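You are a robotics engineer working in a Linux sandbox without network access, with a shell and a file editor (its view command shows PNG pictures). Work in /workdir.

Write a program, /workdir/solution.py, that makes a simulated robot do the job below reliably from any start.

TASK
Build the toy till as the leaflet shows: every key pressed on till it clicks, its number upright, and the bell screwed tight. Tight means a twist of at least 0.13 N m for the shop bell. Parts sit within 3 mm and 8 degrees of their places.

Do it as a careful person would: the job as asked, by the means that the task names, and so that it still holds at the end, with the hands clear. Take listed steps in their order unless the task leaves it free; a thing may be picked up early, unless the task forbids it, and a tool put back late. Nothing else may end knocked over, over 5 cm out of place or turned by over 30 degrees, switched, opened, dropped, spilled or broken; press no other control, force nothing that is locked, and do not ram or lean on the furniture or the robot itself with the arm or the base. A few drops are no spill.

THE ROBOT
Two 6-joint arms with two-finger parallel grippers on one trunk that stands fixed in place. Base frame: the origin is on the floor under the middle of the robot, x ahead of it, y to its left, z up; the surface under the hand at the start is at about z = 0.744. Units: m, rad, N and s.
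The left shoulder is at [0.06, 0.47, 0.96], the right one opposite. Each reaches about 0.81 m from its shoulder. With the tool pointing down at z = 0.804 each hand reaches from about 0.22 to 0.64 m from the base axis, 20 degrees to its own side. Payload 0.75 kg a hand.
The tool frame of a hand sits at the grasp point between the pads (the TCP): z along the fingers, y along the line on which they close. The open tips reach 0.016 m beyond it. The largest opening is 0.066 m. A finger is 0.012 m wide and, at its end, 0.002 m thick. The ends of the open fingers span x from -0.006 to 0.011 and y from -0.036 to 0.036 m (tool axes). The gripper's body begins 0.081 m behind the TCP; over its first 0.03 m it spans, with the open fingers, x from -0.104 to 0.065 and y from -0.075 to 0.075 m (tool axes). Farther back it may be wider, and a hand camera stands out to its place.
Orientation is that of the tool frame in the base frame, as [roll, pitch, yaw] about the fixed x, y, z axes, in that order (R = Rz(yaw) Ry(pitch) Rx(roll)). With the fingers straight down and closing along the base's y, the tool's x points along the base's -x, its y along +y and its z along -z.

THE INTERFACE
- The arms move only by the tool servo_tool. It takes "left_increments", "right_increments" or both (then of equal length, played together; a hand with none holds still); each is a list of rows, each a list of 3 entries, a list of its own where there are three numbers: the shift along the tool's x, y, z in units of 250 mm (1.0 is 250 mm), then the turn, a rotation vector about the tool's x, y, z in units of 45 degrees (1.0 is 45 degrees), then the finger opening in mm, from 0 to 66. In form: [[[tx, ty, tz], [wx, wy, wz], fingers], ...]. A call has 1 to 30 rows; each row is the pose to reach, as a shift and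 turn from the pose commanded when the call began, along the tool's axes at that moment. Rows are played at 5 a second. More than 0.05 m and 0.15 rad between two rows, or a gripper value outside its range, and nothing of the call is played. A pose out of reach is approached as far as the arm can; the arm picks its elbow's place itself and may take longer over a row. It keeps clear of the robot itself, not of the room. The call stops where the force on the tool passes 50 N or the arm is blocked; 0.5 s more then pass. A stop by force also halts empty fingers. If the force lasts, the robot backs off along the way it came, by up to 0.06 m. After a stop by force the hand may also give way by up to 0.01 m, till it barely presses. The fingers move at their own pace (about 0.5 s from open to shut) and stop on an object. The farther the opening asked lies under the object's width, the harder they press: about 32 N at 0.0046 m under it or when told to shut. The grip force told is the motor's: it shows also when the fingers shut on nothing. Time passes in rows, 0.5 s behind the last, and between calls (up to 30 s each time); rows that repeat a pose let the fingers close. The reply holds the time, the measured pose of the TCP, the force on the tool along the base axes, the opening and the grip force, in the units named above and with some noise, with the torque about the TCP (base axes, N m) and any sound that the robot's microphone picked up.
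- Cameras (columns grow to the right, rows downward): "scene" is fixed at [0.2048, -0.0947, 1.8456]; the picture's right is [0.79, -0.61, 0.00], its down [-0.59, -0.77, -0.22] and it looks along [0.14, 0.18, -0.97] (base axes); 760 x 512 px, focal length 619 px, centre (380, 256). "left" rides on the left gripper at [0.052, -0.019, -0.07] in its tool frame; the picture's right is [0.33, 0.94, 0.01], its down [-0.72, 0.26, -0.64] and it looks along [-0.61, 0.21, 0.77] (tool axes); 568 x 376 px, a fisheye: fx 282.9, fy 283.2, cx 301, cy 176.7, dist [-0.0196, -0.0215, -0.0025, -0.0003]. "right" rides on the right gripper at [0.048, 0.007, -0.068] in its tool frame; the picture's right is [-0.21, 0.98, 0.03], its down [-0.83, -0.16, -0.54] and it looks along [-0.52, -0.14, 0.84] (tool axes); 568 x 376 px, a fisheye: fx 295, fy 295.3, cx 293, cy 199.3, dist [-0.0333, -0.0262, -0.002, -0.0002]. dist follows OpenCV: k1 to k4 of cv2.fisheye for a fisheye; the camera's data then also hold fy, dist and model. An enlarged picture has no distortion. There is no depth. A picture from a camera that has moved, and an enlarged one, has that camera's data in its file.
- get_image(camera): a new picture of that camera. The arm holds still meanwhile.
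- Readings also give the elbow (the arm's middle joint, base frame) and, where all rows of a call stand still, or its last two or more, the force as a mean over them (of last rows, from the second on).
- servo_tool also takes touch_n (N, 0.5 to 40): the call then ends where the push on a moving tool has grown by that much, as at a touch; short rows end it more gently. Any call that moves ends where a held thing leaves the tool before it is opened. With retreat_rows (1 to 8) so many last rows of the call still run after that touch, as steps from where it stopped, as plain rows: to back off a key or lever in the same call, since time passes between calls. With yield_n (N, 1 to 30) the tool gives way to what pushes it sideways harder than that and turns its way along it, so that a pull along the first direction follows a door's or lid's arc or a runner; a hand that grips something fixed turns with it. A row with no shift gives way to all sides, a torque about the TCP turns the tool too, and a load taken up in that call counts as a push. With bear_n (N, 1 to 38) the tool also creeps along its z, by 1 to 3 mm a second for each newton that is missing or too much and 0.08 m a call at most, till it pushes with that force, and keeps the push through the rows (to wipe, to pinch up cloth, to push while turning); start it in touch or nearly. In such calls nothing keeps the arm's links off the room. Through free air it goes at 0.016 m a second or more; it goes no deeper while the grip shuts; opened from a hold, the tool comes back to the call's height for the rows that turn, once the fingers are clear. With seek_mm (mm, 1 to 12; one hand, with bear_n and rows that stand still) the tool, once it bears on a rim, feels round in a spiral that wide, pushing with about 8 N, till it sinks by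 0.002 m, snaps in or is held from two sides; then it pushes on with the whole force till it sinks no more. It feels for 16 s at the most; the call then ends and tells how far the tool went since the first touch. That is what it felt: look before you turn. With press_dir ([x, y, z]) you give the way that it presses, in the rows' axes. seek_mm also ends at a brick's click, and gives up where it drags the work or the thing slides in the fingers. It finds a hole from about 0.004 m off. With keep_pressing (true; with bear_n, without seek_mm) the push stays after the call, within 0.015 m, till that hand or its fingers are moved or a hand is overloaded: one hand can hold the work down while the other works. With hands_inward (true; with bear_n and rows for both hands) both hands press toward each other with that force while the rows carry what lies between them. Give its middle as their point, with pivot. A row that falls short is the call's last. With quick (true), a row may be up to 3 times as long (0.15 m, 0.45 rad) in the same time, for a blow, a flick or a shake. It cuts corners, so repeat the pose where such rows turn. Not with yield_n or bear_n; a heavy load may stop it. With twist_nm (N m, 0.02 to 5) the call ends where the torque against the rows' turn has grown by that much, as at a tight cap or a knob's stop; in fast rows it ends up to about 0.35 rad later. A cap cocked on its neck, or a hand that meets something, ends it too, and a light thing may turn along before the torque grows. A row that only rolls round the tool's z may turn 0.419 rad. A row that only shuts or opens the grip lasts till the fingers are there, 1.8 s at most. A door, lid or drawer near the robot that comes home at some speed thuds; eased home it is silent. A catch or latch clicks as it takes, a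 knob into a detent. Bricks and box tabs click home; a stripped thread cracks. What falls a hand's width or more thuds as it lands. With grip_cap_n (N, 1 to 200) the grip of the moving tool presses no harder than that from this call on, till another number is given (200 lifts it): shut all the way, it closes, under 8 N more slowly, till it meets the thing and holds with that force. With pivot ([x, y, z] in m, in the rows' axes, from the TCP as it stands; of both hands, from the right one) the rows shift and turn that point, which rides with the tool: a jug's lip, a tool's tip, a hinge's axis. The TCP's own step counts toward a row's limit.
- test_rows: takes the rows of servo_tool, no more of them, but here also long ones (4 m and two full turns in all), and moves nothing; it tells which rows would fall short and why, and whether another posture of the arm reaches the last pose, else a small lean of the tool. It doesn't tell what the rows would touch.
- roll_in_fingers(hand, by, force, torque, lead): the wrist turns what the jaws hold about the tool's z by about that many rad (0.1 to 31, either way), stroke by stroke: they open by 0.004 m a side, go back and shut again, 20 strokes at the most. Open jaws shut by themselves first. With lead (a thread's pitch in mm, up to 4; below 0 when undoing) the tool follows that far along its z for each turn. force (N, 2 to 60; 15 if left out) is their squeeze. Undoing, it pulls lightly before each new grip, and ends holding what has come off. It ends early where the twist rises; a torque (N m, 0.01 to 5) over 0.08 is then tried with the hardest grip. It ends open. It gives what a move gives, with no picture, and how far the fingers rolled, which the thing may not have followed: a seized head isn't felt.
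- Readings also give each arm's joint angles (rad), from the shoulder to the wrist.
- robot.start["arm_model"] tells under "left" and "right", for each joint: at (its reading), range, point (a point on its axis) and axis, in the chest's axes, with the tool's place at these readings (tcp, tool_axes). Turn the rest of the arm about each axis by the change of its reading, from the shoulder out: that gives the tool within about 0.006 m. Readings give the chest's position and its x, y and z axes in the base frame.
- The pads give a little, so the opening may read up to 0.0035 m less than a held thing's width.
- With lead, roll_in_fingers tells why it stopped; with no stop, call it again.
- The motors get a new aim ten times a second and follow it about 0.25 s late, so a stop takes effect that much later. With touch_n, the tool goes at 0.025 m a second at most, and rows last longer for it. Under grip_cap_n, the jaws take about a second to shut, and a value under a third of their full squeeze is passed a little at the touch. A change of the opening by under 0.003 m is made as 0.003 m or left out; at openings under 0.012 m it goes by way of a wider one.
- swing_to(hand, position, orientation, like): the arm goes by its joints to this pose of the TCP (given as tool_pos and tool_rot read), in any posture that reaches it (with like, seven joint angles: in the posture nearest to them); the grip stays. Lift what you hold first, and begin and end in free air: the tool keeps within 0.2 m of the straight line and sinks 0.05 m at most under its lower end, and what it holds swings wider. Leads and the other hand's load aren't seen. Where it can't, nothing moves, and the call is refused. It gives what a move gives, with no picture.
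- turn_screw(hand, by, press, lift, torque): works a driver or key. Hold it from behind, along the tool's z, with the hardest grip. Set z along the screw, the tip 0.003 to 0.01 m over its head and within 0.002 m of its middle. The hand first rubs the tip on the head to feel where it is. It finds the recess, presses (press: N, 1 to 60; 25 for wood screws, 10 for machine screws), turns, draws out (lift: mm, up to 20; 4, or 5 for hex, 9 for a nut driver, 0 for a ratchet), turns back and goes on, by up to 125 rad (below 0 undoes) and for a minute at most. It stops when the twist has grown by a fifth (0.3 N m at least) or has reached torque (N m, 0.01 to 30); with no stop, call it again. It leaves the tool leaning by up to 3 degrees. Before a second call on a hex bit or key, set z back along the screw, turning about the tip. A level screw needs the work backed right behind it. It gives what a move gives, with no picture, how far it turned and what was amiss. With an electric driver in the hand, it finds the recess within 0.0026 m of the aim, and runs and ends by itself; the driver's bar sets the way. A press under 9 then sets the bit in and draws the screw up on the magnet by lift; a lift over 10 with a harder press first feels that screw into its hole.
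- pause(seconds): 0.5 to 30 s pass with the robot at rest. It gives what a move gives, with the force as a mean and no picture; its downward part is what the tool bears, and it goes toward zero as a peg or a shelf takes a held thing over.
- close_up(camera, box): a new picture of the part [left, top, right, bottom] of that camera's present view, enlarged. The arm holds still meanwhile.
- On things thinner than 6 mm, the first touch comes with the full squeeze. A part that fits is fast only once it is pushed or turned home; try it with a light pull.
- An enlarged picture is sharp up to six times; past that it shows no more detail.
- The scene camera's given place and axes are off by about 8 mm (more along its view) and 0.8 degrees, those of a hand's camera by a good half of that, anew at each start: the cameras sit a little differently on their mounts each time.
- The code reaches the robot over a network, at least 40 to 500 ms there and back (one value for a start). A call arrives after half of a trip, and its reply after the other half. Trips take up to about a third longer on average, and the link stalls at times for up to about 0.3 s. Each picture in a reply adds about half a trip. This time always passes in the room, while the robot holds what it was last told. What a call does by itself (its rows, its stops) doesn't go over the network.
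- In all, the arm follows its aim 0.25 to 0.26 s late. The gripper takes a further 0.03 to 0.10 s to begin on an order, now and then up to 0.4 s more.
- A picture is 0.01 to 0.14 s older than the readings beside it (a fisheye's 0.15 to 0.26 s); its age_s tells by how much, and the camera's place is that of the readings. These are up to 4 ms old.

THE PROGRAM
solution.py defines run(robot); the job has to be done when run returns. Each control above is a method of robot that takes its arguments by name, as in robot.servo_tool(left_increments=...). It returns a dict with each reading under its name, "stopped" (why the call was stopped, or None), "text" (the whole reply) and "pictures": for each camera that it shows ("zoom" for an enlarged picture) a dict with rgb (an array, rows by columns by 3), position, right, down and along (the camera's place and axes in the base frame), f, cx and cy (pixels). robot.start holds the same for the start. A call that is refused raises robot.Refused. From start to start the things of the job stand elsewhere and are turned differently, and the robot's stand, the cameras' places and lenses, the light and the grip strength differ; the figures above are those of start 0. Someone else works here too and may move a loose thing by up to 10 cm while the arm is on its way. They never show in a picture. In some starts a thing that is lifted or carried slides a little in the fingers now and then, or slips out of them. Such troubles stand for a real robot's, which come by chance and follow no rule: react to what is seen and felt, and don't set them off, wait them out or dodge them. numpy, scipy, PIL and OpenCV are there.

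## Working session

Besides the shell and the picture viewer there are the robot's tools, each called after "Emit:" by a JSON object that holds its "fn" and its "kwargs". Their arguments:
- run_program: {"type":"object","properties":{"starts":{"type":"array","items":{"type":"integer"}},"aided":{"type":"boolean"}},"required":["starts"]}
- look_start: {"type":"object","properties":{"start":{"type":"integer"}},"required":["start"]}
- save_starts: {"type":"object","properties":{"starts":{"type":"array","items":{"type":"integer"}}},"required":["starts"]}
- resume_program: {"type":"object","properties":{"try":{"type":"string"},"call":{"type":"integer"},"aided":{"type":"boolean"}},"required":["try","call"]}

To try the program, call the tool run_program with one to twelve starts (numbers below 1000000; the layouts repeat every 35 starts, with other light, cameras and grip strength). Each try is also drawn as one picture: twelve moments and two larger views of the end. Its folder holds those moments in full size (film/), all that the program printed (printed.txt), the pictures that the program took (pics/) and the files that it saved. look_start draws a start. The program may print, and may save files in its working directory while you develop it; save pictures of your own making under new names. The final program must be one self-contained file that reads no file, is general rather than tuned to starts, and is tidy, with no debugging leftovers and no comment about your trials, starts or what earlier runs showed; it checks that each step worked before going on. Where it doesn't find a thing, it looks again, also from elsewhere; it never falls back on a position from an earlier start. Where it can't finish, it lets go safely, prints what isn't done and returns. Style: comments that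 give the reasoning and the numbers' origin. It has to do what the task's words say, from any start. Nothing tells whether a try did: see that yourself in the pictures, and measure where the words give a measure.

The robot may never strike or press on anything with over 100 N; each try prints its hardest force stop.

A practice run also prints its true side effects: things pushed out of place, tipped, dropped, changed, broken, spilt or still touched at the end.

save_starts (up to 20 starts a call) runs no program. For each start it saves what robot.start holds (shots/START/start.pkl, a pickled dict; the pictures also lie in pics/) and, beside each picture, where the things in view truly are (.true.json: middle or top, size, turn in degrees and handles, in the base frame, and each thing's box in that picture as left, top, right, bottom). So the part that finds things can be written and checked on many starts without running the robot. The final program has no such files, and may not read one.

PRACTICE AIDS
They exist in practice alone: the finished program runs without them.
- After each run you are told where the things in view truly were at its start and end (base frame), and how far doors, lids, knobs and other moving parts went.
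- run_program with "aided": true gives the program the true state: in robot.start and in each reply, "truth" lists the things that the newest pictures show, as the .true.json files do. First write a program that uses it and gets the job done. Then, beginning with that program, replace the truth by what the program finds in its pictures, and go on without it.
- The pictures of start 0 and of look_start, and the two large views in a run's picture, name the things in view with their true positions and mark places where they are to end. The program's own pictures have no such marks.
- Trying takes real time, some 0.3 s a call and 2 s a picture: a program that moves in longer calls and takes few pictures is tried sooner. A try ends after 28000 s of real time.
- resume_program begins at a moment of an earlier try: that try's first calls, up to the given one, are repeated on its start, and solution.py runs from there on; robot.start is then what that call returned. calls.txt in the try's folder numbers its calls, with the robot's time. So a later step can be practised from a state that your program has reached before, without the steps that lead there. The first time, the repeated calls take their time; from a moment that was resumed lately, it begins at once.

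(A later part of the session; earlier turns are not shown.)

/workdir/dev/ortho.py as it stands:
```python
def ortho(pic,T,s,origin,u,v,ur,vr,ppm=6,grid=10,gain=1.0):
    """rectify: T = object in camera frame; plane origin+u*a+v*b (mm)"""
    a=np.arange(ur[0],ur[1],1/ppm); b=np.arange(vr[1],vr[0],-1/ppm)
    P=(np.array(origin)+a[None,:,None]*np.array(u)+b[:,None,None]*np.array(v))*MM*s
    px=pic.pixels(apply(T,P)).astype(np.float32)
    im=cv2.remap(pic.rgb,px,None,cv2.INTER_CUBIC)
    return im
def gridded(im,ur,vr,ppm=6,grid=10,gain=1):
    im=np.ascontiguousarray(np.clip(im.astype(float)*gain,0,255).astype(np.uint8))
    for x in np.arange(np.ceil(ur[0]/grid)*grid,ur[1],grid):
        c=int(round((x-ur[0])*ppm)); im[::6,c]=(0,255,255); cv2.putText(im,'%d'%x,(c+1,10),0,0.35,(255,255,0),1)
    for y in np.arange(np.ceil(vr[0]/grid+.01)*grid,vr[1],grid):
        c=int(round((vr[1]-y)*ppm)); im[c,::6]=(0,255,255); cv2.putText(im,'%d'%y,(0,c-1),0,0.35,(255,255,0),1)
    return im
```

View /workdir/runs/045_start124/film.png

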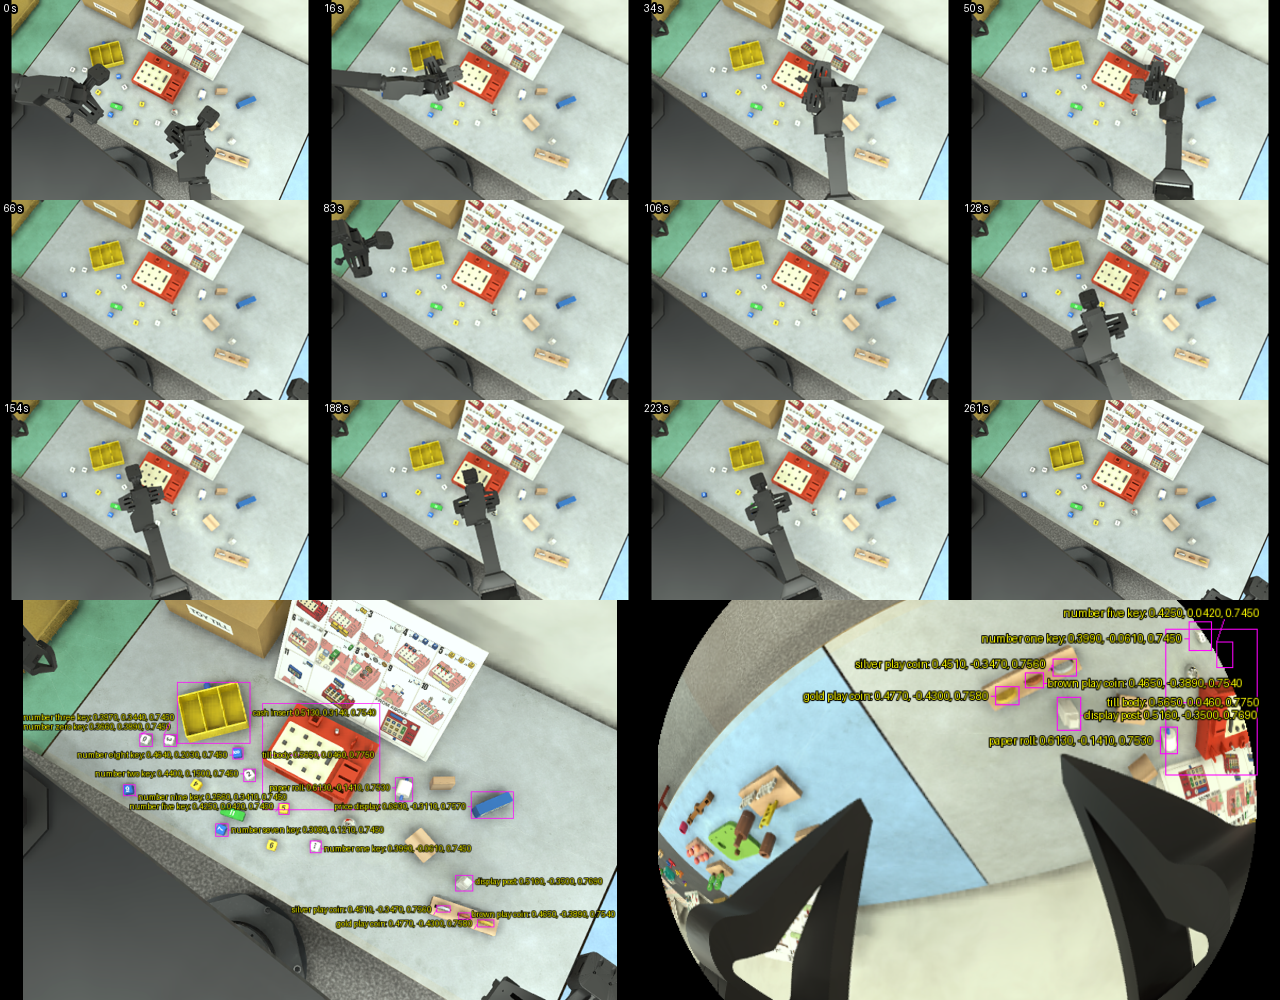

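```bash
cd /workdir && cat src/j_build.py
```

```text
# ---------------------------------------------------------------- building

# How far (mm) each part goes from its first touch to where the hand leaves it.
DEPTHS = {**dict.fromkeys(STEMS, 10.2), **dict.fromkeys(SLOTS, 11.5), "drawer": 49.3, "bell": 7.6, "roll": 25, "post": 13, "display": 15.5}
# Aims (mm along and across the pads) for one attempt after another. Most seats guide a part in from 1.7 mm off, and
# how it sits is least sure along the pads. A round coin finds its own way along its slot, but has only 1 mm across it.
AIMS = [(0, 0), (0, 0), (2, 0), (-2, 0), (0, 1.5), (0, -1.5), (4, 0), (-4, 0)]
COIN_AIMS = [(0, across) for across in (0, 1, -1, 2, -2, 0.5, -0.5, 1.5, -1.5, 3, -3)]
PUSH_FITS = (*STEMS, "post", "display")
PRESSES = (10, 18, 27, 36)                           # N; push fits need up to 32
HOME = 1.6 * MM                                      # a part that stands out less is in place: about half of the 3 mm allowed
WOUND = -2.7                                         # a stroke on the bell turns the wrist from here to the opposite angle
TIGHT = 0.13                                         # N m, the twist asked for
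DOME = lathed("brown", [(17.3 * np.cos(a), 5.5 + 9.3 * np.sin(a)) for a in np.linspace(0, 1.4, 6)])


class Builder(Handler):
    """The leaflet's steps."""

    def way_out(self, part):
        return self.till.pose[:3, :3] @ (-Y if part.name == "drawer" else Z)

    def standing_out(self, arm):
        """How far the held part is out of its seat."""
        return (arm.tool @ arm.held - self.seat_of(arm.part))[:3, 3] @ self.way_out(arm.part)

    def entered(self, arm):
        """Whether the held part is far enough in to stay: half way; or, as the roll's forks are open, all but 5 mm."""
        return self.standing_out(arm) < (5 if arm.part.name == "roll" else DEPTHS[arm.part.name] / 2) * MM * self.scale

    def seat_tool(self, arm, out=0.0):
        """The tool's pose with the held part so far out of its seat."""
        return shifted(self.tool_for(arm, self.seat_of(arm.part), True), out * self.way_out(arm.part))

    def line_up(self, arm, depth, offset):
        """Brings the held part to 3 mm over its seat, measuring both with the one camera."""
        self.see_till(arm)
        self.see_held(arm)
        arm.check(arm.line(shifted(self.seat_tool(arm, depth + 3.5 * MM), offset), 0.05))
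        self.see_till(arm, 2 * MM)
        self.steer(arm, shifted(self.seat_tool(arm, depth + 3 * MM), offset), 0.9 * MM, Z, 4)

    def slide_in(self, arm, force):
        """Moves the held part into its seat and presses with this force. Tells how far it still stands out."""
        arm.check(arm.line(self.seat_tool(arm), 0.02, push=-force * Z))
        note("slide_in", arm.part.name, force, inv(self.seat_of(arm.part)) @ arm.tool @ arm.held)
        return self.standing_out(arm)

    def feed_drawer(self, arm):
        """Feeds the held drawer in as one does by hand, since its play (1 mm to each side, 2.5 mm overhead) is finer than the arm's aim.

        One corner goes in first, well inside the opening and sinking till it is on the sill. That corner is laid
        against its wall, and the drawer swings straight about it. Where it catches, the camera sees the light till go along.
        """
        drawer, depth = arm.part, DEPTHS["drawer"] * self.scale
        side = 1 if arm.near(self.seat_tool(arm))[5] > 0 else -1          # the way in which the wrist has room
        corner = np.array([75 * side, 56, 0]) * MM * self.scale

        def tool(aside, inward, up, yaw):
            R = Rz(side * yaw * DEG)
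            return self.seat_of(drawer) @ pose(corner - R @ corner + np.array([side * aside, inward - depth, up]) * MM, R) @ inv(arm.held)

        def goes(speed, *stops):
            """Moves by these stops (mm and degrees), and tells how far in the first and the other corner then are."""
            for stop in stops:
                arm.check(arm.line(tool(*stop), speed, learn=False))
            self.see_till(arm, 0.012)
            self.see_held(arm)
            note("feed", inv(self.seat_of(drawer)) @ arm.tool @ arm.held)
            corners = corner * [[1, 1, 1], [-1, 1, 1]]
            return (apply(inv(self.seat_of(drawer)) @ arm.tool @ arm.held, corners) - corners)[:, 1] / MM + depth

        self.travel(arm, tool(-4, -20, 3, 5))
        goes(0.03)
        for up in (2.5, 4, 0.5, 2.5):
            goes(0.03, (-4, -4, up, 5))
            self.steer(arm, tool(-4, -3, up, 5), 1.5 * MM, self.way_out(drawer))
            if (goes(0.005, (-4, 3, up, 5), (-4, 8, -3, 5))[0] > 3 and goes(0.012, (4, 7, 0, 5), (4, 10, 0, 0))[1] > 3
                    and goes(0.025, (0, 30, 0, 0))[0] > 18 and goes(0.025, (0, depth, 0, 0))[0] > depth / 2):
                return
            goes(0.04, (0, -6, 1, 2))
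        raise Trouble("the drawer doesn't go into the till")

    def enter(self, arm):
        """Lowers the held part into its seat. Where it meets the rim, aims again, at last a little to each side."""
        part = arm.part
        depth = DEPTHS[part.name] * MM * self.scale
        self.travel(arm, self.seat_tool(arm, depth + 0.022))
        for along, across in COIN_AIMS if part.name in SLOTS else AIMS:
            self.line_up(arm, depth, (along * np.cross(Z, arm.tool[:3, 1]) + across * arm.tool[:3, 1]) * MM)
            if depth / 2 < self.slide_in(arm, 2) < depth - 2 * MM:
                self.slide_in(arm, 8)
            if self.entered(arm):
                return
            arm.check(arm.line(raised(arm.tool, depth + 0.015 - self.standing_out(arm)), 0.05))
        raise Trouble(f"the {part} doesn't go into its seat")

    def place(self, part):
        """Takes a part to its seat, presses it in if it is a push fit, and lets go."""
        if part.name in ("drawer", "bell") and np.any(np.abs(step_to(self.site, self.till.pose)) > [0.025] * 3 + [0.2] * 3):
            self.bring_till()                        # it has been pushed off its site, and its stems are still free
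        if self.astray(part) and part.name not in SLOTS:           # how it leans isn't sure; on the table it rights itself
            self.fetch(part, park=True)
        arm = self.fetch(part)
        checkpoint(self, "held " + part.name)
        arm.heard = ""
        (self.feed_drawer if part.name == "drawer" else self.enter)(arm)
        for force in PRESSES if part.name in PUSH_FITS else ():
            if "snap" in arm.heard or (self.slide_in(arm, force) < MM and part.name not in STEMS):
                break
        # A key that hasn't clicked may have slid up in the fingers instead of down its stem.
        if part.name in STEMS and "snap" not in arm.heard and not (self.see_held(arm) and abs(self.standing_out(arm)) < 4 * MM):
            raise Trouble(f"the {part} is not on its stem")
        part.on = self.till
        self.let_go(arm, self.seat_of(part), 3 * MM)
        part.clicked = "snap" in arm.heard           # a key that the fingers held askew clicks only as they open

    def proud(self, arm, part):
        """How far a part on the till stands out of its place, the one way in which its seat leaves it free; infinite if it isn't seen."""
        self.see_till(arm)
        place, way = self.till.pose @ part.place, self.way_out(part)
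        pic = arm.look_at(apply(part.pose, part.middle), part.radius + 0.02)
        solids, others, outs = part.solids, self.hiding(pic, [part]), (0, 3, 6, 10)
        if part.name == "bell":                      # its skirt mirrors the deck, so only the dome shows
            solids, outs = [DOME.resized(self.scale)], (0, 2, 4, 6, 8)
        if part.name == "drawer":                    # and of the shut drawer, only the knob
            solids, outs = part.solids[3:4], range(0, 90, 4)
        tilt = 0.003 if part.name in STEMS else 0.02
        spread = 4 * MM * np.abs(way @ place[:3, :3]) + 0.3 * MM + X * 1.5 * MM * (part.name in ("roll", "drawer"))
        fit = max((fit_shape(pic, solids, inv(pic.pose) @ shifted(place, out * MM * way), belief([*spread, tilt, tilt, 0.03]),
                             0.7 * MM, others, 0.3 * MM) for out in outs), key=lambda f: f.share)
        note("proud", part.name, fit.share, inv(place) @ pic.pose @ fit.T)
        if fit.share < 0.7 or part.name in STEMS and norm((pic.pose @ fit.T - place)[:2, 3]) > 2 * MM:
            return np.inf
        part.pose = pic.pose @ fit.T
        return (part.pose - place)[:3, 3] @ way

    def measure(self, part):
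        """proud, from where the hand is or else from other sides; a doubtful case gets a second view."""
        outs = [self.proud(self.arms[self.busy], part)]
        for spin, side in ((0, 0), (70, 20), (-70, -20), (150, 0)):
            point = apply(part.pose, part.middle - Y * 0.06 * (part.name == "drawer"))
            arm = self.nearest_arm(point)
            if np.isfinite(outs).sum() < 1 + (HOME < min(outs) < 5 * HOME) and self.view_from(arm, point, 0.22, spin * DEG, side * DEG, 20 * DEG):
                outs.append(self.proud(arm, part))
        if np.isfinite(min(outs)) or part.clicked:   # where the camera fails, the click has to do
            return np.nan_to_num(min(outs), posinf=0)
        part.lose()
        raise Trouble(f"the {part} is not seen in its seat")

    def poke(self, part, point, poses):
        """The arm, and its tool's pose in the part's frame, that best has shut fingertips at a point of the part."""
        turned = [Rx(a * DEG) @ Ry(b * DEG) @ Rz(c * 90 * DEG) @ DOWN for a in range(-24, 33, 8) for b in range(-24, 25, 8) for c in range(4)]
        tools = np.array([pose(np.array(point) * MM * self.scale - R @ FINGERTIP, R) for R in turned])
        costs = np.array([self.holds(arm, part, np.array(poses), self.obstacles(part), True, (tools, np.full(len(tools), -LEEWAY)))[0].sum(0)
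                          for arm in self.arms.values()])
        k, best = np.unravel_index(costs.argmin(), costs.shape)
        note("poke", HANDS[k], costs.min(), tools[best])
        if np.isinf(costs.min()):
            raise Trouble(f"no hand reaches the {part}")
        arm = self.arms[HANDS[k]]
        return arm, inv(poses[0]) @ self.holds(arm, part, poses[0][None], [], True, (tools[best][None], np.zeros(1)))[1][0, 0]

    def push_home(self, part, force):
        """Pushes with shut fingertips: on the drawer's knob till the till itself gives way by some mm; else on the part's top."""
        drawer = part.name == "drawer"
        point = (0, -82, 12) if drawer else (0, 0, part.points[:, 2].max() / MM / self.scale)
        arm, tool = self.poke(part, point, [part.pose, self.till.pose @ part.place])
        before = 0.012 * self.way_out(part)
        arm.opening, arm.heard = OPEN, ""
        self.travel(arm, shifted(part.pose @ tool, before + 0.04 * Z))
        self.see_till(arm)
        arm.grip(0)
        arm.check(arm.line(shifted(part.pose @ tool, before), 0.06))
        home = self.till.pose @ part.place @ tool
        if drawer:
            arm.check(arm.line(shifted(home, -0.4 * before), 0.03, learn=False))
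        else:
            arm.check(arm.line(home, 0.02, push=-force * Z))
        arm.check(arm.line(shifted(arm.tool, before), 0.05))
        part.clicked |= "snap" in arm.heard
        arm.rise(HOVER)
        arm.grip(OPEN)

    @staticmethod
    def bear(arm, force):
        """Presses down with about this force from where the tool is; with 0, rests there. The wrist keeps its twist."""
        beyond = arm.beyond(-force * Z)
        aim = arm.q + arm.lead(arm.q, np.clip(beyond / 0.002, -1, 1)) + beyond
        arm.check(arm.play([np.r_[aim[:5], arm.aim[5]]] * 2))

    @staticmethod
    def twist(arm, by, step, **options):
        """Rolls the wrist clockwise, so much a row. Tells why it was stopped, if it was, and the twist then read."""
        stopped = arm.play([arm.aim + np.eye(6)[5] * angle for angle in np.r_[np.arange(step, by, step), by, by]], **options)
        return stopped, arm.reply[arm.hand + "_wrist_torque"][2]

    def stroke(self, arm, idle):
        """Turns the gripped bell through the wrist's range, noting the idle twists. Tells whether it met its seat."""
        self.bear(arm, 4)
        for _ in range(6):
            stopped, twist = self.twist(arm, -WOUND / 3, 0.1, twist_nm=0.12)
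            if stopped or twist > np.median(idle) + 0.12 or arm.gap < arm.span - 2.5 * MM:
                return True
            idle.append(twist)
        return False

    def tighten(self, arm, idle):
        """Twists the seated bell on by small steps, bearing down so that the till's feet hold. Tells the twist reached.

        At 20 N m a rad, a step adds 0.1 N m at the most. A reading is good to 0.04 N m, so the twist is taken
        well past the one asked for; where the pads slip before that, many readings are averaged.
        """
        self.bear(arm, 6)
        twists = [0.0] * 3
        while np.mean(twists[-4:]) < TIGHT + 0.07:
            if len(twists) > 100 or arm.gap < arm.span - 2.5 * MM:
                return np.mean(twists[-20:])
            twists.append(self.twist(arm, 0.005, 0.005)[1] - idle)
            note("tighten", [twists[-1] + idle], idle)
        return np.mean(twists[-4:])

    def screw_bell(self, bell):
        """Screws the bell down, stroke by stroke. The twist read while it runs freely is the wrist's own friction."""
        self.measure(bell)
        costs, tools = zip(*[self.holds(arm, bell, self.seat_of(bell)[None], [], True) for arm in self.arms.values()])
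        k, _, best = np.unravel_index(np.argmin(costs), np.shape(costs))
        if np.isinf(np.min(costs)):
            raise Trouble("no hand reaches the bell")
        arm, grasp, idle = self.arms[HANDS[k]], inv(self.seat_of(bell)) @ tools[k][0, best], [0.1]

        def wound_back(height):
            upright = levelled(self.till.pose @ bell.place, (self.till.pose @ bell.place)[2, 3] + height)
            return arm.chain.fk(np.r_[arm.near(upright @ grasp)[:5], WOUND])

        arm.opening = bell.widths[0] + 0.014
        self.travel(arm, wound_back(0.03))
        for _ in range(12):                          # the thread has four turns, which take five strokes
            height = self.proud(arm, bell)
            if np.isinf(height):
                raise Trouble("the bell is not seen on its stud")
            arm.check(arm.line(wound_back(height), 0.05))
            self.steer(arm, wound_back(height), 0.8 * MM)
            arm.check(arm.grip(0, 2))
            arm.span = bell.widths[0] - 2 * MM       # the pads give that much; a smaller gap means that they are slipping off
            twist = self.stroke(arm, idle) and self.tighten(arm, np.median(idle))
            self.bear(arm, 0)
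            arm.grip(bell.widths[0] + 0.014, 2)
            if twist > TIGHT + 0.015:
                arm.rise(HOVER)
                if self.measure(bell) > HOME:
                    raise Trouble("the bell binds before it is down")
                bell.clicked = True
                return print(f"bell: tightened with {twist:.2f} N m")
            if not arm.aim_known:
                arm.rise(0.03)
                self.travel(arm, wound_back(0.03))
            arm.check(arm.follow([[np.r_[arm.angles[:5], WOUND]]]))
        raise Trouble("the bell doesn't get tight")

    def fit(self, part):
        """One step of the leaflet, from whatever state an earlier attempt has left."""
        if part.on is not self.till:
            self.place(part)
        if part.name == "bell" and not part.clicked:
            self.screw_bell(part)
        home = HOME * (2 if part.name in (*SLOTS, "roll") else 1)         # these have play, which makes them seem higher
        for force in (*PRESSES[1:], None):
            out = self.measure(part)
            # A key's click tells more than the camera. Once a part has been pushed as hard as any needs,
            # a click that wasn't heard or 1 mm of error in the measure doesn't count.
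            if (part.clicked if part.name in STEMS else out < home) or not force and out < home + MM * (part.name not in STEMS):
                part.pose = self.till.pose @ part.place if part.name in PUSH_FITS else part.pose
                return
            if force:
                self.push_home(part, force if part.name in PUSH_FITS else 3)
        raise Trouble(f"the {part} stands out of its place")

    def inspect(self, part):
        point = apply(part.pose, part.middle - Y * 0.06 * (part.name == "drawer"))
        self.view_from(self.nearest_arm(point), point, 0.22, 0, 0, 20 * DEG)
        self.fit(part)

    def persist(self, step, *arguments):
        """Does a step; after a trouble, sorts things out and tries again, unless the troubles keep coming."""
        troubles = []
        while True:
            try:
                if troubles:
                    self.recover()
                return step(*arguments)
            except (Trouble, self.robot.Refused) as trouble:
                note("TROUBLE", trouble)
                troubles.append(str(trouble))
                if troubles.count(troubles[-1]) == 6 or len(troubles) == 14:
                    raise
                print(trouble)

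    def build(self):
        self.measure_up()
        self.survey()
        self.persist(self.bring_till)
        for part in self.pieces:
            checkpoint(self, "before " + part.name)
            self.persist(self.fit, part)
            part.done = True
        checkpoint(self, "built")
        for part in self.pieces:                     # what has no catch may have been knocked since it went in
            if not part.clicked:
                part.done = False
                self.persist(self.inspect, part)
                part.done = True

    def retire(self):
        """Lays down what is still held, and folds both arms away."""
        for arm in sorted(self.arms.values(), key=lambda a: a.hand != self.busy):
            try:
                if arm.part:
                    self.recover()
                if arm.hand == self.busy:
                    arm.grip(max(arm.opening, arm.gap + LEEWAY))
                    self.travel(arm, arm.chain.fk(REST))
            except (Trouble, self.robot.Refused) as trouble:
                print(trouble)


def run(robot):
    builder = Builder(robot)
    try:
        builder.build()
        print("The till is built.")
    except (Trouble, robot.Refused) as trouble:
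        print(f"Stopped: {trouble}. Not done:", ", ".join(str(part) for part in builder.pieces if not part.done) or "all of it")
    finally:
        builder.retire()
```

```bash
cd /workdir && cat dev/t_plan.py; cat dev/common.py; cat dev/sub.py; ls runs/045_start124/cp
```

```text
exec(open('/workdir/dev/common.py').read())
for run in sorted(glob.glob('/workdir/runs/0[34][069]_*')):
    r=run.split('/')[-1]
    if not glob.glob(run+'/cp/*'): continue
    c=cell_at(r)
    if any(c.parts[n].pose is None for n in SLOTS): print(r,'no coins'); continue
    t0=time.time(); S,C=c.sites(); note=lambda *a: a[0]=='till_move' and globals().update(TM=a); arm,k,leg=c.till_move(S,C); P=[p for p in c.pieces if p.pose is not None]; msg=[]
    for p in sorted(filter(c.in_the_way,P),key=lambda p:-p.pose[1,3]):
        try: p.pose=c.plan(p,True)[3]; msg.append(p.name)
        except Trouble as e: msg.append('!'+p.name)
    msg.append('| left'); msg+=[p.name for p in P if c.in_the_way(p)]; msg.append('|')
    passed = np.maximum(c.heights([c.till]), c.clutter)[np.any([stamp(np.zeros(GRID, np.uint8), apply(T, 1.03 * c.till.points), 1) for T in c.route[1:]], 0)]; msg.append('%.0f|'%(1e3*(passed.max()-c.table)))
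    c.put(c.till,c.site); c.route=[c.site]
    for p in P:
        try:
            for i in range(5):
                a,w,tool,stop=c.plan(p)
                if stop is None: break
                p.pose=stop
            if i: msg.append(f'{p.name}+{i}')
        except Trouble as e: msg.append('!'+p.name)
        p.pose=c.seat_of(p)
        if p.name=='drawer': c.poke(p,(0,-82,12),[p.pose,c.till.pose@p.place])
        p.pose=c.till.pose@p.place; p.on=c.till
    print(r[-2:],'%.0f %.0f'%(C[0],TM[1]),len(leg),arm.hand[0],_fmt(c.site)[1:-6],'%.1fs'%(time.time()-t0),*msg)
import sys,time,glob; sys.path.insert(0,'/workdir/dev')
from ld import *
for f in sorted(glob.glob('/workdir/src/[a-y]_*.py'))+['/workdir/dev/ba.py']: exec(compile(open(f).read(),f,'exec'))
np.set_printoptions(precision=1,suppress=True,linewidth=200)
def fing(ch,gap): return [(FINGERS[s],inv(ch.mount)@pose([0,s*gap/2,0])) for s in(1,-1)]
def calpic(p,CH):
    h=p['cam']; c=CH[h]; q=c.ik_many(toolT(p['last'],h)[None])[0][0]
    pic=Picture(p,c.fk(q+c.offsets)@c.mount); pic.others=fing(c,p['last'][h+'_finger_gap']); return pic
exec(open('/workdir/dev/ortho.py').read())
def note(*a): pass
def stream(path):
    out=[]
    with open(path,'rb') as f:
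        while True:
            try: out.append(pickle.load(f))
            except EOFError: return out
def looks(run,lo=0,hi=10**9):
    out=[]
    for d in stream(f'/workdir/runs/{run}/looks.pkl'):
        if not lo<=d['n']<=hi: continue
        rgb=cv2.imdecode(d['png'],1) if d['file'] is None else np.ascontiguousarray(cv2.imread(f"/workdir/runs/{run}/pics/{d['file']}")[...,::-1])
        p=Picture(dict(rgb=rgb,f=d['f'],cx=d['centre'][0]+.5,cy=d['centre'][1]+.5),d['pose'],[(FINGERS[s],inv(d['mount'])@pose([0,s*d['gap']/2,0])) for s in(1,-1)])
        p.n,p.hand,p.q,p.gap,p.mount=d['n'],d['hand'],d['q'],d['gap'],d['mount']; out.append(p)
    return out
def start_of(run):
    st,d=pickle.load(open(sorted(glob.glob(f'/workdir/runs/{run}/cp/*.pkl'),key=lambda f:int(f.split('/')[-1][:-4]))[0],'rb'))
    for p in st['pictures'].values(): p['rgb']=np.zeros(p['shape'],np.uint8)
    return st,d[1]
import json
NAMES={'till body':'till','cash insert':'drawer','display post':'post','price display':'display','paper roll':'roll','gold play coin':'gold','silver play coin':'silver','brown play coin':'brown',**{f'number {w} key':str(i) for i,w in enumerate('zero one two three four five six seven eight nine'.split())}}
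def truth(s,till):
    T={NAMES[t['name']]:pose([*t['centre'][:2],t['foot_top_z'][0]],Rz(t['yaw']*DEG)) for t in json.load(open(glob.glob(f'/workdir/shots/{s}/pics/*scene.true.json')[0]))['things']}
    return {k:till@inv(T['till'])@v for k,v in T.items()}
class D(dict): __getattr__=dict.get
def adjust(make,par,O,free=None,its=9,reach=.008):
    """O: [pic,guess,scale,others,prior]"""
    for it in range(its):
        sl=(1.0 if it<its/3 else 0.5 if it<its*2/3 else 0.25)*MM; F=[]
        for pic,g,s,oth,pr in O:
            f=fit_shape(pic,[x.resized(s) for x in make(D(par))],g,pr,reach,oth,sl); f.guess,f.prior=g,pr; F.append(f)
        par,sd,r=bundle(lambda p:make(D(p)),par,free or list(par),[(o[0],f,o[2]) for o,f in zip(O,F) if f.share>.4],sig=0.7,slack=sl)
    print(round(r,2),' '.join(f'{k}={par[k]:.2f}({sd[k]:.2f})' for k in sd),np.round([f.share*100 for f in F]).astype(int))
    return par,F
_t=open('/workdir/dev/devtail.py').read(); _pk=pickle; _ST={}
exec(_t[_t.index('def _fmt'):_t.index('def note')]+_t[_t.index('def restore'):_t.index('_run=run')])
def cell_at(run,n=None,cls=None):
    class R: start={}
    fs=sorted(glob.glob(f'/workdir/runs/{run}/cp/*.pkl'),key=lambda f:int(f.split('/')[-1][:-4]))
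    return restore(cls or globals().get('Builder') or globals().get('Handler') or globals().get('Planner') or Cell,R(),fs[n or 0] if not n or n<20 else f'/workdir/runs/{run}/cp/{n}.pkl')
def mapimg(c):
    im=np.zeros(GRID+(3,),np.uint8); im[c.floor]=(90,90,90); im[c.clutter>c.table+MM]=(150,100,40)
    h=c.heights(); im[h>c.table+MM]=(60,120,220)
    if getattr(c,'site',None) is not None: cv2.polylines(im,[cv2.convexHull(np.int32(np.stack(cells_of(c.footprint(c.site))[::-1],-1)))],True,(255,255,0))
    im=np.ascontiguousarray(im[::-1,::-1])
    for p in c.parts.values():
        if p.pose is not None: i,j=cells_of(p.pose[:3,3]); cv2.putText(im,p.name[:3],(int(GRID[1]-j-3),int(GRID[0]-i+3)),0,0.35,(255,255,255))
    return im[60:430,130:770]
def sub(p,a,b):
    import glob; p=glob.glob('/workdir/src/'+p+'*')[0] if '/' not in p else p
    s=open(p).read(); assert s.count(a)==1,(p,a,s.count(a)); open(p,'w').write(s.replace(a,b))
def subdef(p,name,new):
    """replaces a def (function or method) by new text"""
    import glob,re; p=glob.glob('/workdir/src/'+p+'*')[0]; L=open(p).read().split('\n')
    i=[k for k,l in enumerate(L) if re.match(r'\s*def '+name+r'\(',l)]; assert len(i)==1,(name,i); i=i[0]
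    ind=len(L[i])-len(L[i].lstrip()); j=i+1
    while j<len(L) and (not L[j].strip() or len(L[j])-len(L[j].lstrip())>ind): j+=1
    while not L[j-1].strip(): j-=1
    L[i:j]=new.strip('\n').split('\n') if new else []
    if not new: del L[i]
    open(p,'w').write('\n'.join(L))
181.pkl
```

```bash
cd /workdir && cat src/i_hand.py
```

```text
# ---------------------------------------------------------------- taking and setting down

HOVER = 0.05                                         # over a grasp; the post's top is 36 mm over the fingertips
CARRY = 0.045                                        # a part is carried this high, which clears all others but the post
WEIGHTS = {"till": 5.0, "drawer": 1.5}               # N, by the arm's sag under them; the other parts weigh next to nothing


class Handler(Planner):
    """Takes parts up and sets them down, looking before and after."""

    def see_again(self, arm, part):
        """Looks whether a part still lies as it did, within a few mm, and notes how it lies now."""
        was, rack = part.pose, self.parts["rack"]
        if part.on is rack:
            pic = arm.look(apply(rack.pose, rack.points * [1.2, 1.8, 3]))
            others = self.hiding(pic, [rack] + [coin for coin in self.pieces if coin.on is rack])
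            T, share = settle_lying(pic, rack, rack.pose, others, 8 * MM)
            if share > 0.6:
                self.put(rack, T)
            score, T = next(((s, P) for coin, s, P in coins_in_rack(pic, self.parts, T, others) if coin is part), (0, None))
        else:
            pic = arm.look_at(apply(was, part.middle), part.radius + 0.02)
            others = self.hiding(pic, [part])
            # Where a side is as bright as the table, the outline may settle beside the part; then nearer guesses are tried.
            score, T = -1, None
            for x, y, reach in np.array([(0, 0, 8), (0, 0, 1), (2, 0, 1), (-2, 0, 1), (0, 2, 1), (0, -2, 1)]) * MM:
                if score < SURE:
                    fit = settle_lying(pic, part, shifted(was, [x, y, 0]), others, reach, self.astray(part))
                    score, T = max((score, T), judge(pic, part, *fit, others, True), key=lambda verdict: verdict[0])
        note("see_again", part.name, score, T if T is None else step_to(was, T) * 1e3)
        if score == 0:
            self.find(part, was[:3, 3])
            track = np.vstack([apply(P, 1.2 * part.points) for P in (was, part.pose)])      # it may have shoved others on its way
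            for other in self.pieces:
                if other is not part and other.on is None and other.pose is not None and overlap(track, apply(other.pose, other.points)):
                    self.find(other, other.pose[:3, 3])
            return False
        part.pose, part.score = T, max(score, part.score)
        return np.all(np.abs(step_to(was, T)) < [6 * MM] * 3 + [0.15] * 3)

    def check_on(self, part):
        arm = self.nearest_arm(part.pose[:3, 3])
        if self.view_from(arm, part.pose[:3, 3], 0.24):
            self.see_again(arm, part)

    def see_till(self, arm, reach=8 * MM):
        """Measures the till from where the hand is."""
        till = self.till
        pic = arm.look(apply(till.pose, TILL[0].points * self.scale * 1.15))
        others = self.hiding(pic, [till] + [part for part in self.pieces if part.on is till]) + self.in_hand(arm)
        solids, level = self.built(pic), levelled(till.pose, till.pose[2, 3])
        T, share = settle(pic, solids, level, others, reach)
        if share < 0.75:
            T, share = max((T, share), settle(pic, solids, level, others, 0.025), key=lambda f: f[1])
        note("see_till", share, step_to(till.pose, T) * 1e3)
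        if share < (0.5 if norm((T - level)[:3, 3]) < 3 * MM else 0.6):
            raise Trouble("the till is not seen where it was")
        self.put(till, T)

    @staticmethod
    def in_hand(arm):
        return [(arm.part.solids, inv(arm.chain.mount) @ arm.held)] if arm.part else []

    def see_held(self, arm):
        """Measures how the part sits in the fingers, and tells whether it was seen there.

        It is taken to slide, and to swivel only if nothing else fits: given that freedom, an outline settles on a bevel's inner edges.
        """
        part, mount = arm.part, arm.chain.mount
        if not arm.holding:
            raise Trouble(f"the {part} has slipped out of the fingers")
        if part.name == "bell":                      # it mirrors the fingers, and shows no outline between them
            return False
        pic = arm.look(apply(arm.tool @ arm.held, part.middle + (part.points - part.middle) * (1 + 0.012 / part.radius)))
        ray = unit((apply(arm.held, part.middle) - mount[:3, 3]) * [1, 0, 1])

        def fitted(reach, depth, swivel=0):
            held = pose(FINGERTIP / 2 + depth * ray, Ry(swivel * DEG)) @ pose(-FINGERTIP / 2) @ arm.held
            prior = belief([4 * MM, 0.2 * MM, 2 * MM, 0.005, 0.1 if swivel else 0.003, 0.005], held)
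            rough = fit_shape(pic, part.solids, inv(mount) @ held, prior, reach, pic.fingers, reach / 14)
            return fit_shape(pic, part.solids, rough.T, prior, MM, pic.fingers, 0.2 * MM)

        best = fitted(4 * MM, 0)
        if best.share < 0.85:                        # it may have slid farther; that has to fit clearly better
            rival = max(fitted(3 * MM, -3 * MM), fitted(3 * MM, 3 * MM), fitted(9 * MM, 0), key=lambda f: f.share)
            best = rival if rival.share > max(best.share + 0.12, 0.8) else best
        if best.share < 0.65:
            rival = max((fitted(6 * MM, 0, swivel) for swivel in (-25, -10, 10, 25)), key=lambda f: f.share)
            best = rival if rival.share > 0.92 else best
        note("see_held", part.name, best.share, arm.gap * 1e3, best.share and step_to(np.eye(4), mount @ best.T @ inv(arm.held)) * 1e3)
        if best.share > 0.55:
            arm.held = mount @ best.T
        return best.share > 0.7

    def steer(self, arm, T, within, way=Z, tries=3):
        """Trims the tool till the fingertips are near where T has them, and tells how near; along way, a third counts.

        Each order lands about 1 mm off at random, so this is a matter of trying again.
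        """
        for k in range(tries + 1):
            miss = apply(T, FINGERTIP) - apply(arm.tool, FINGERTIP)
            off = norm(miss - 2 / 3 * (miss @ way) * way)
            if off < within or k == tries:
                note("steer", k, miss * 1e3)
                return off
            arm.trim(T)

    def take(self, arm, part, width, tool):
        """From the hover over a part: down, with the fingers as wide as its neighbours allow, and grip."""
        ways = width + 2 * LEEWAY * np.array([2.4, 2, 1.5, 1])
        free = self.crowding(arm, np.array([tool] * 3), ways[:3] + 4 * MM, self.obstacles(part)[:1]) == 0
        arm.grip(ways[np.argmax([*free, True])])
        part.tried.append(tool)
        arm.check(arm.line(raised(tool, 0.5 * MM), 0.08))
        if self.steer(arm, tool, 2 * MM, tool[:3, 1]) > 6 * MM:
            raise Trouble(f"the fingers don't get down beside the {part}")
        arm.check(arm.grip(0, 2))
        note("grip", part.name, arm.gap * 1e3, width * 1e3, arm.reply[arm.hand + "_grip_force"])
        if abs(arm.gap - width) > min(4.5 * MM, 0.7 * width):
            raise Trouble(f"the fingers shut to {arm.gap / MM:.1f} mm on the {part}")
        part.tried.pop()
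        grasps = (part.twins[:, None] @ part.grasps).reshape(-1, 4, 4)
        found = inv(part.pose) @ arm.tool
        grasp = grasps[np.argmin(np.sum((grasps - found) ** 2 * [1, 1, 1, 1e3], (1, 2)))]
        arm.part, arm.held = part, inv(nudge(grasp, step_to(grasp, found) * [1, 0, 1, 0, 1, 0]))
        arm.span, arm.origin, arm.load = arm.gap, part.pose, WEIGHTS.get(part.name, 0.0)
        part.pose = part.on = None

    def let_go(self, arm, T, leeway=LEEWAY):
        """Opens the fingers a little, with the part at rest at pose T, and draws the hand up.

        A light part can cling to a pad. Shutting the fingers over it tells; then it is pressed down and let go again.
        """
        part, tool, arm.load = arm.part, arm.tool, 0.0
        for _ in range(3):
            arm.grip(arm.span + 2 * leeway + MM, 2)
            part.pose, arm.part = T, None
            arm.rise(HOVER, 0.1)
            arm.grip(0)
            if arm.gap < 2 * MM:
                return arm.check(arm.grip(OPEN))
            part.pose, arm.part = None, part
            arm.check(arm.line(raised(tool, -2 * MM), 0.04, learn=False))
        part.on = None
        raise Trouble(f"the {part} clings to the fingers")

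    def tool_for(self, arm, T, seating=False):
        """The tool's pose that has the held part at pose T, or at a twin of it."""
        cost, tools = self.holds(arm, arm.part, T[None], self.obstacles(arm.part, 10.0), seating,
                                 (inv(arm.held)[None], np.array([arm.gap])))
        if np.isinf(cost[0, 0]):
            raise Trouble(f"the {arm.part} has turned in the fingers")
        return tools[0, 0]

    def set_down(self, arm, T):
        """Lays the held part at pose T, unless the camera sees or the hand feels that something has been put there."""
        part = arm.part
        self.travel(arm, raised(self.tool_for(arm, T), CARRY))
        self.see_held(arm)
        ground = np.vstack([np.r_[T[:2, 3], self.table] + circle(share * (part.radius + 0.012), 0) for share in (0.3, 0.7, 1)])
        view = Overview(arm.look_at(ground.mean(0), part.radius + 0.06), self.table)
        coloured = (view.tints != GREY) & ~view.covered(self.hiding(view.pic, ()) + self.in_hand(arm), 4)
        note("set_down", view.shows(coloured, ground).mean())
        if T is arm.origin or view.shows(coloured, ground).mean() < 0.08:
            arm.load = 0.0                           # the table is to bear it
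            arm.line(self.tool_for(arm, T), 0.05, learn=False)
            note("down", (arm.tool @ arm.held - T)[:3, 3] * 1e3)
            if T is arm.origin or (arm.tool @ arm.held - T)[2, 3] < 7 * MM:
                return self.let_go(arm, T)
        self.floor = stamp(np.uint8(self.floor), ground, 0) > 0
        raise Trouble(f"something lies where the {part} was to be set down")

    def put_aside(self, arm):
        """Lays the held part on free table: back where it lay; else upright if the hand can; else as it hangs in the fingers."""
        part, grasp = arm.part, (inv(arm.held)[None], np.array([arm.gap]))
        obstacles = self.obstacles(part, 10.0)
        for R in [None] * (part.name not in SLOTS) + [part.rests[0][0][:3, :3], (arm.tool @ arm.held)[:3, :3]]:
            poses = arm.origin[None] if R is None else self.lying(part, R)
            cost = self.holds(arm, part, poses, obstacles, grasps=grasp)[0][:, 0] if len(poses) else [np.inf]
            if np.min(cost) < 10:
                return self.set_down(arm, arm.origin if R is None else poses[np.argmin(cost)])
        self.set_down(arm, arm.origin)

    def fetch(self, part, park=False):
        """Gets the part into a hand that can seat it; or, to park it, onto free table."""
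        for _ in range(8):
            arm, width, tool, stopover = self.plan(part, park)
            grasp, arm.opening = inv(part.pose) @ tool, OPEN
            self.travel(arm, raised(tool, HOVER))
            if self.see_again(arm, part):
                self.take(arm, part, width, part.pose @ grasp)
                arm.rise(CARRY)
                self.see_held(arm)
                if stopover is None:
                    return arm
                self.set_down(arm, stopover)
                if park:
                    return arm
        raise Trouble(f"the {part} could not be taken")

    def in_the_way(self, part):
        """Whether a part lies on the till's site; or on its way there, unless it can't be moved and the till must go over it."""
        points = apply(part.pose, part.points)
        return overlap(self.footprint(self.site, 0.01, part), points) or overlap(self.swept(), points) and self.movable(part)

    def clear_site(self):
        """Parks what lies on the till's site; then makes sure that nothing near it has been moved onto it meanwhile."""
        for _ in range(3):
            for part in sorted(filter(self.in_the_way, self.pieces), key=lambda p: -p.pose[1, 3]):
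                self.fetch(part, park=True)
            for part in sorted(self.pieces, key=lambda p: p.pose[1, 3]):
                if overlap(self.footprint(self.site, 0.1), apply(part.pose, part.points)):
                    self.check_on(part)
            if not any(map(self.in_the_way, self.pieces)):
                return
        raise Trouble("the till's site can't be cleared")

    def routes_to(self, site):
        """The till's poses on the way to a site, straight or bowed to a side. It turns late, when it is clear of its neighbours."""
        start = self.till.pose
        shift, angle = (site - start)[:3, 3], yaw_of(site @ inv(start))
        for bow in (0, 0.02, -0.02, 0.04, -0.04, 0.06, -0.06):
            yield np.array([pose(start[:3, 3] + s * shift + bow * np.sin(np.pi * s) * Y, Rz(s * s * angle) @ start[:3, :3])
                            for s in np.linspace(0, 1, 13)])

    def carries(self, arm, route, obstacles):
        """For each grasp, the costs of carrying the till from the start of a route to each of its poses, and from each to its end."""
        till = self.till
        tips = till.grasps[:, :3, 3] + till.grasps[:, :3, :3] @ FINGERTIP
        cost, tools = self.holds(arm, till, route, obstacles)
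        cost += 30 * norm(tips[:, :2] * (1 - np.abs(till.grasps[:, :2, 1])))             # off its middle, it would swivel between the pads
        # A stretched arm barely lifts the till. Leaning the tool brings the wrist, 0.2 m behind it, nearer the shoulder.
        cost += (np.maximum(norm(tools[..., :2, 3] - 0.2 * tools[..., :2, 2] - arm.chain.shoulder[:2]) - 0.48, 0) / 0.04) ** 2
        some = np.isfinite(cost).any(0)
        own = [(cv2.dilate(self.heights(self.pieces), disc(2 * MM)), np.inf)]             # a leaning hand may meet the till itself
        cost[:, some] += self.crowding(arm, till.pose @ till.grasps[some], till.widths[some] + 4 * LEEWAY, own)
        angles = arm.chain.ik_many((route[:, None] @ till.grasps).reshape(-1, 4, 4))[0].reshape(*cost.shape, 6)
        breaks = np.cumsum(np.isinf(cost) | (np.abs(np.diff(angles, axis=0, prepend=angles[:1])).max(2) > 0.7), 0)
        return np.where(breaks == 0, cost[0] + cost, np.inf), np.where(breaks == breaks[-1], cost + cost[-1], np.inf)

    def till_move(self, sites, prices):
        """Settles on one of these sites and on the route there, on which the till may be set down once for a fresh grasp.

        Gives the first leg: the arm, its grasp's number, and the till's poses.
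        """
        till, obstacles, arms, least = self.till, self.obstacles(self.till), list(self.arms.values()), np.inf
        fixed = np.maximum(self.heights([till, *filter(self.movable, self.pieces)]), self.clutter) > self.table + MM
        no_room = fixed | ~self.floor
        ground = np.vstack([share * edge_points(till.solids[:1]) for share in np.linspace(0.2, 1.1, 7)])
        for site, price in zip(sites, prices):
            if price >= least:
                break
            route = min(self.routes_to(site), key=lambda poses: sum(fixed[cells_of(apply(T, ground))].sum() for T in poses[2:]))
            there, onward = np.stack([self.carries(arm, route, obstacles) for arm in arms], 1)
            stops = [np.inf if no_room[cells_of(apply(T, ground))].any() else 2 * REGRASP for T in route[1:-1]]
            totals = price + there + np.r_[np.inf, stops + onward.min((0, 2))[1:-1], 0][:, None]
            if totals.min() < least:
                a, stop, k = np.unravel_index(totals.argmin(), totals.shape)
                least, self.site, self.route = totals.min(), site, route
        if np.isinf(least):
            self.site = None
            raise Trouble("no hand can carry the till")
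        note("till_move", least, arms[a].hand, till.grasps[k], self.site, stop)
        return arms[a], k, self.route[:stop + 1]

    def carry_till(self, arm, k, route):
        """Carries the till along a route by a key's stem."""
        till = self.till
        grasp, arm.opening = till.grasps[k], OPEN
        self.travel(arm, raised(till.pose @ grasp, HOVER))
        self.see_till(arm)
        # It is carried low, in case it slips, and lifted higher only if it has to pass over something.
        passed = np.any([stamp(np.zeros(GRID, np.uint8), apply(T, 1.03 * till.points), 1) for T in route[1:]], 0)
        lift = np.clip(np.maximum(self.heights([till]), self.clutter)[passed].max() - self.table + 0.025, 0.035, 0.085)
        way = [arm.near(raised(T @ grasp, min(lift, 0.03 + 0.015 * n))) for n, T in enumerate(route)]
        self.take(arm, till, till.widths[k], till.pose @ grasp)
        # So loaded, the joints' friction alone can read as enough force for a stop; then the way is taken up again.
        for _ in range(4):
            if not arm.follow([way[:1], way], 0.05) or not arm.holding:
                break
            way = way[np.argmin(norm(way - arm.angles)):]
        arm.load = 0.0
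        if not arm.holding or norm((arm.tool - route[-1] @ grasp)[:2, 3]) > 0.03:
            raise Trouble("the till could not be carried to its site")
        arm.check(arm.line(route[-1] @ grasp, 0.04, learn=False))
        self.let_go(arm, route[-1])
        self.see_till(arm, 0.02)

    def bring_till(self):
        """Clears a site that both hands reach, and brings the till there."""
        if self.site is None:
            self.till_move(*self.sites())
        for _ in range(3):
            leg = self.till_move([self.site], [0])
            self.clear_site()
            checkpoint(self, "parked")
            self.carry_till(*leg)
            if np.all(np.abs(step_to(self.site, self.till.pose)) < [0.015] * 3 + [0.15] * 3):
                self.site, self.route = self.till.pose, [self.till.pose]
                return
        raise Trouble("the till has not come to its site")

    def recover(self):
        """After a trouble: empties the hands, draws them up, and finds out anew where the things near them are."""
        spot = self.arms[self.busy].tool[:3, 3]
        for arm in sorted(self.arms.values(), key=lambda a: a.hand != self.busy):
            if arm.part is self.till:
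                T, arm.load = levelled(arm.tool @ arm.held, self.table), 0.0
                if arm.holding:
                    arm.follow([[arm.near(T @ inv(arm.held))]], 0.04, False)
                self.let_go(arm, T)
            elif arm.holding:
                arm.part.tried.append(arm.tool)
                self.withdraw(arm)
                self.see_held(arm)
                self.put_aside(arm)
            elif arm.hand == self.busy:
                arm.part, arm.load = None, 0.0
                arm.grip(max(arm.opening, arm.gap + LEEWAY))
                arm.rise(HOVER * (arm.tool[2, 3] < self.table + 0.2))
        self.find_till_again()
        for part in self.pieces:
            if part.pose is None or part.on is None and part.score < LIKELY:
                self.find(part, spot)
            elif part.on is None and norm((part.pose[:3, 3] - spot)[:2]) < part.radius + 0.13:
                self.check_on(part)

    def withdraw(self, arm):
        """Draws the held part out of its seat, if it is in it."""
        x, y, z = (inv(self.seat_of(arm.part)) @ arm.tool @ arm.held)[:3, 3]
        if arm.part.name == "drawer" and abs(x) < 0.02 and y > -0.07 and z < 0.01:
            arm.check(arm.line(shifted(arm.tool, (-0.075 - y) * self.till.pose[:3, 1]), 0.04, learn=False))
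        arm.rise(0.03)
```

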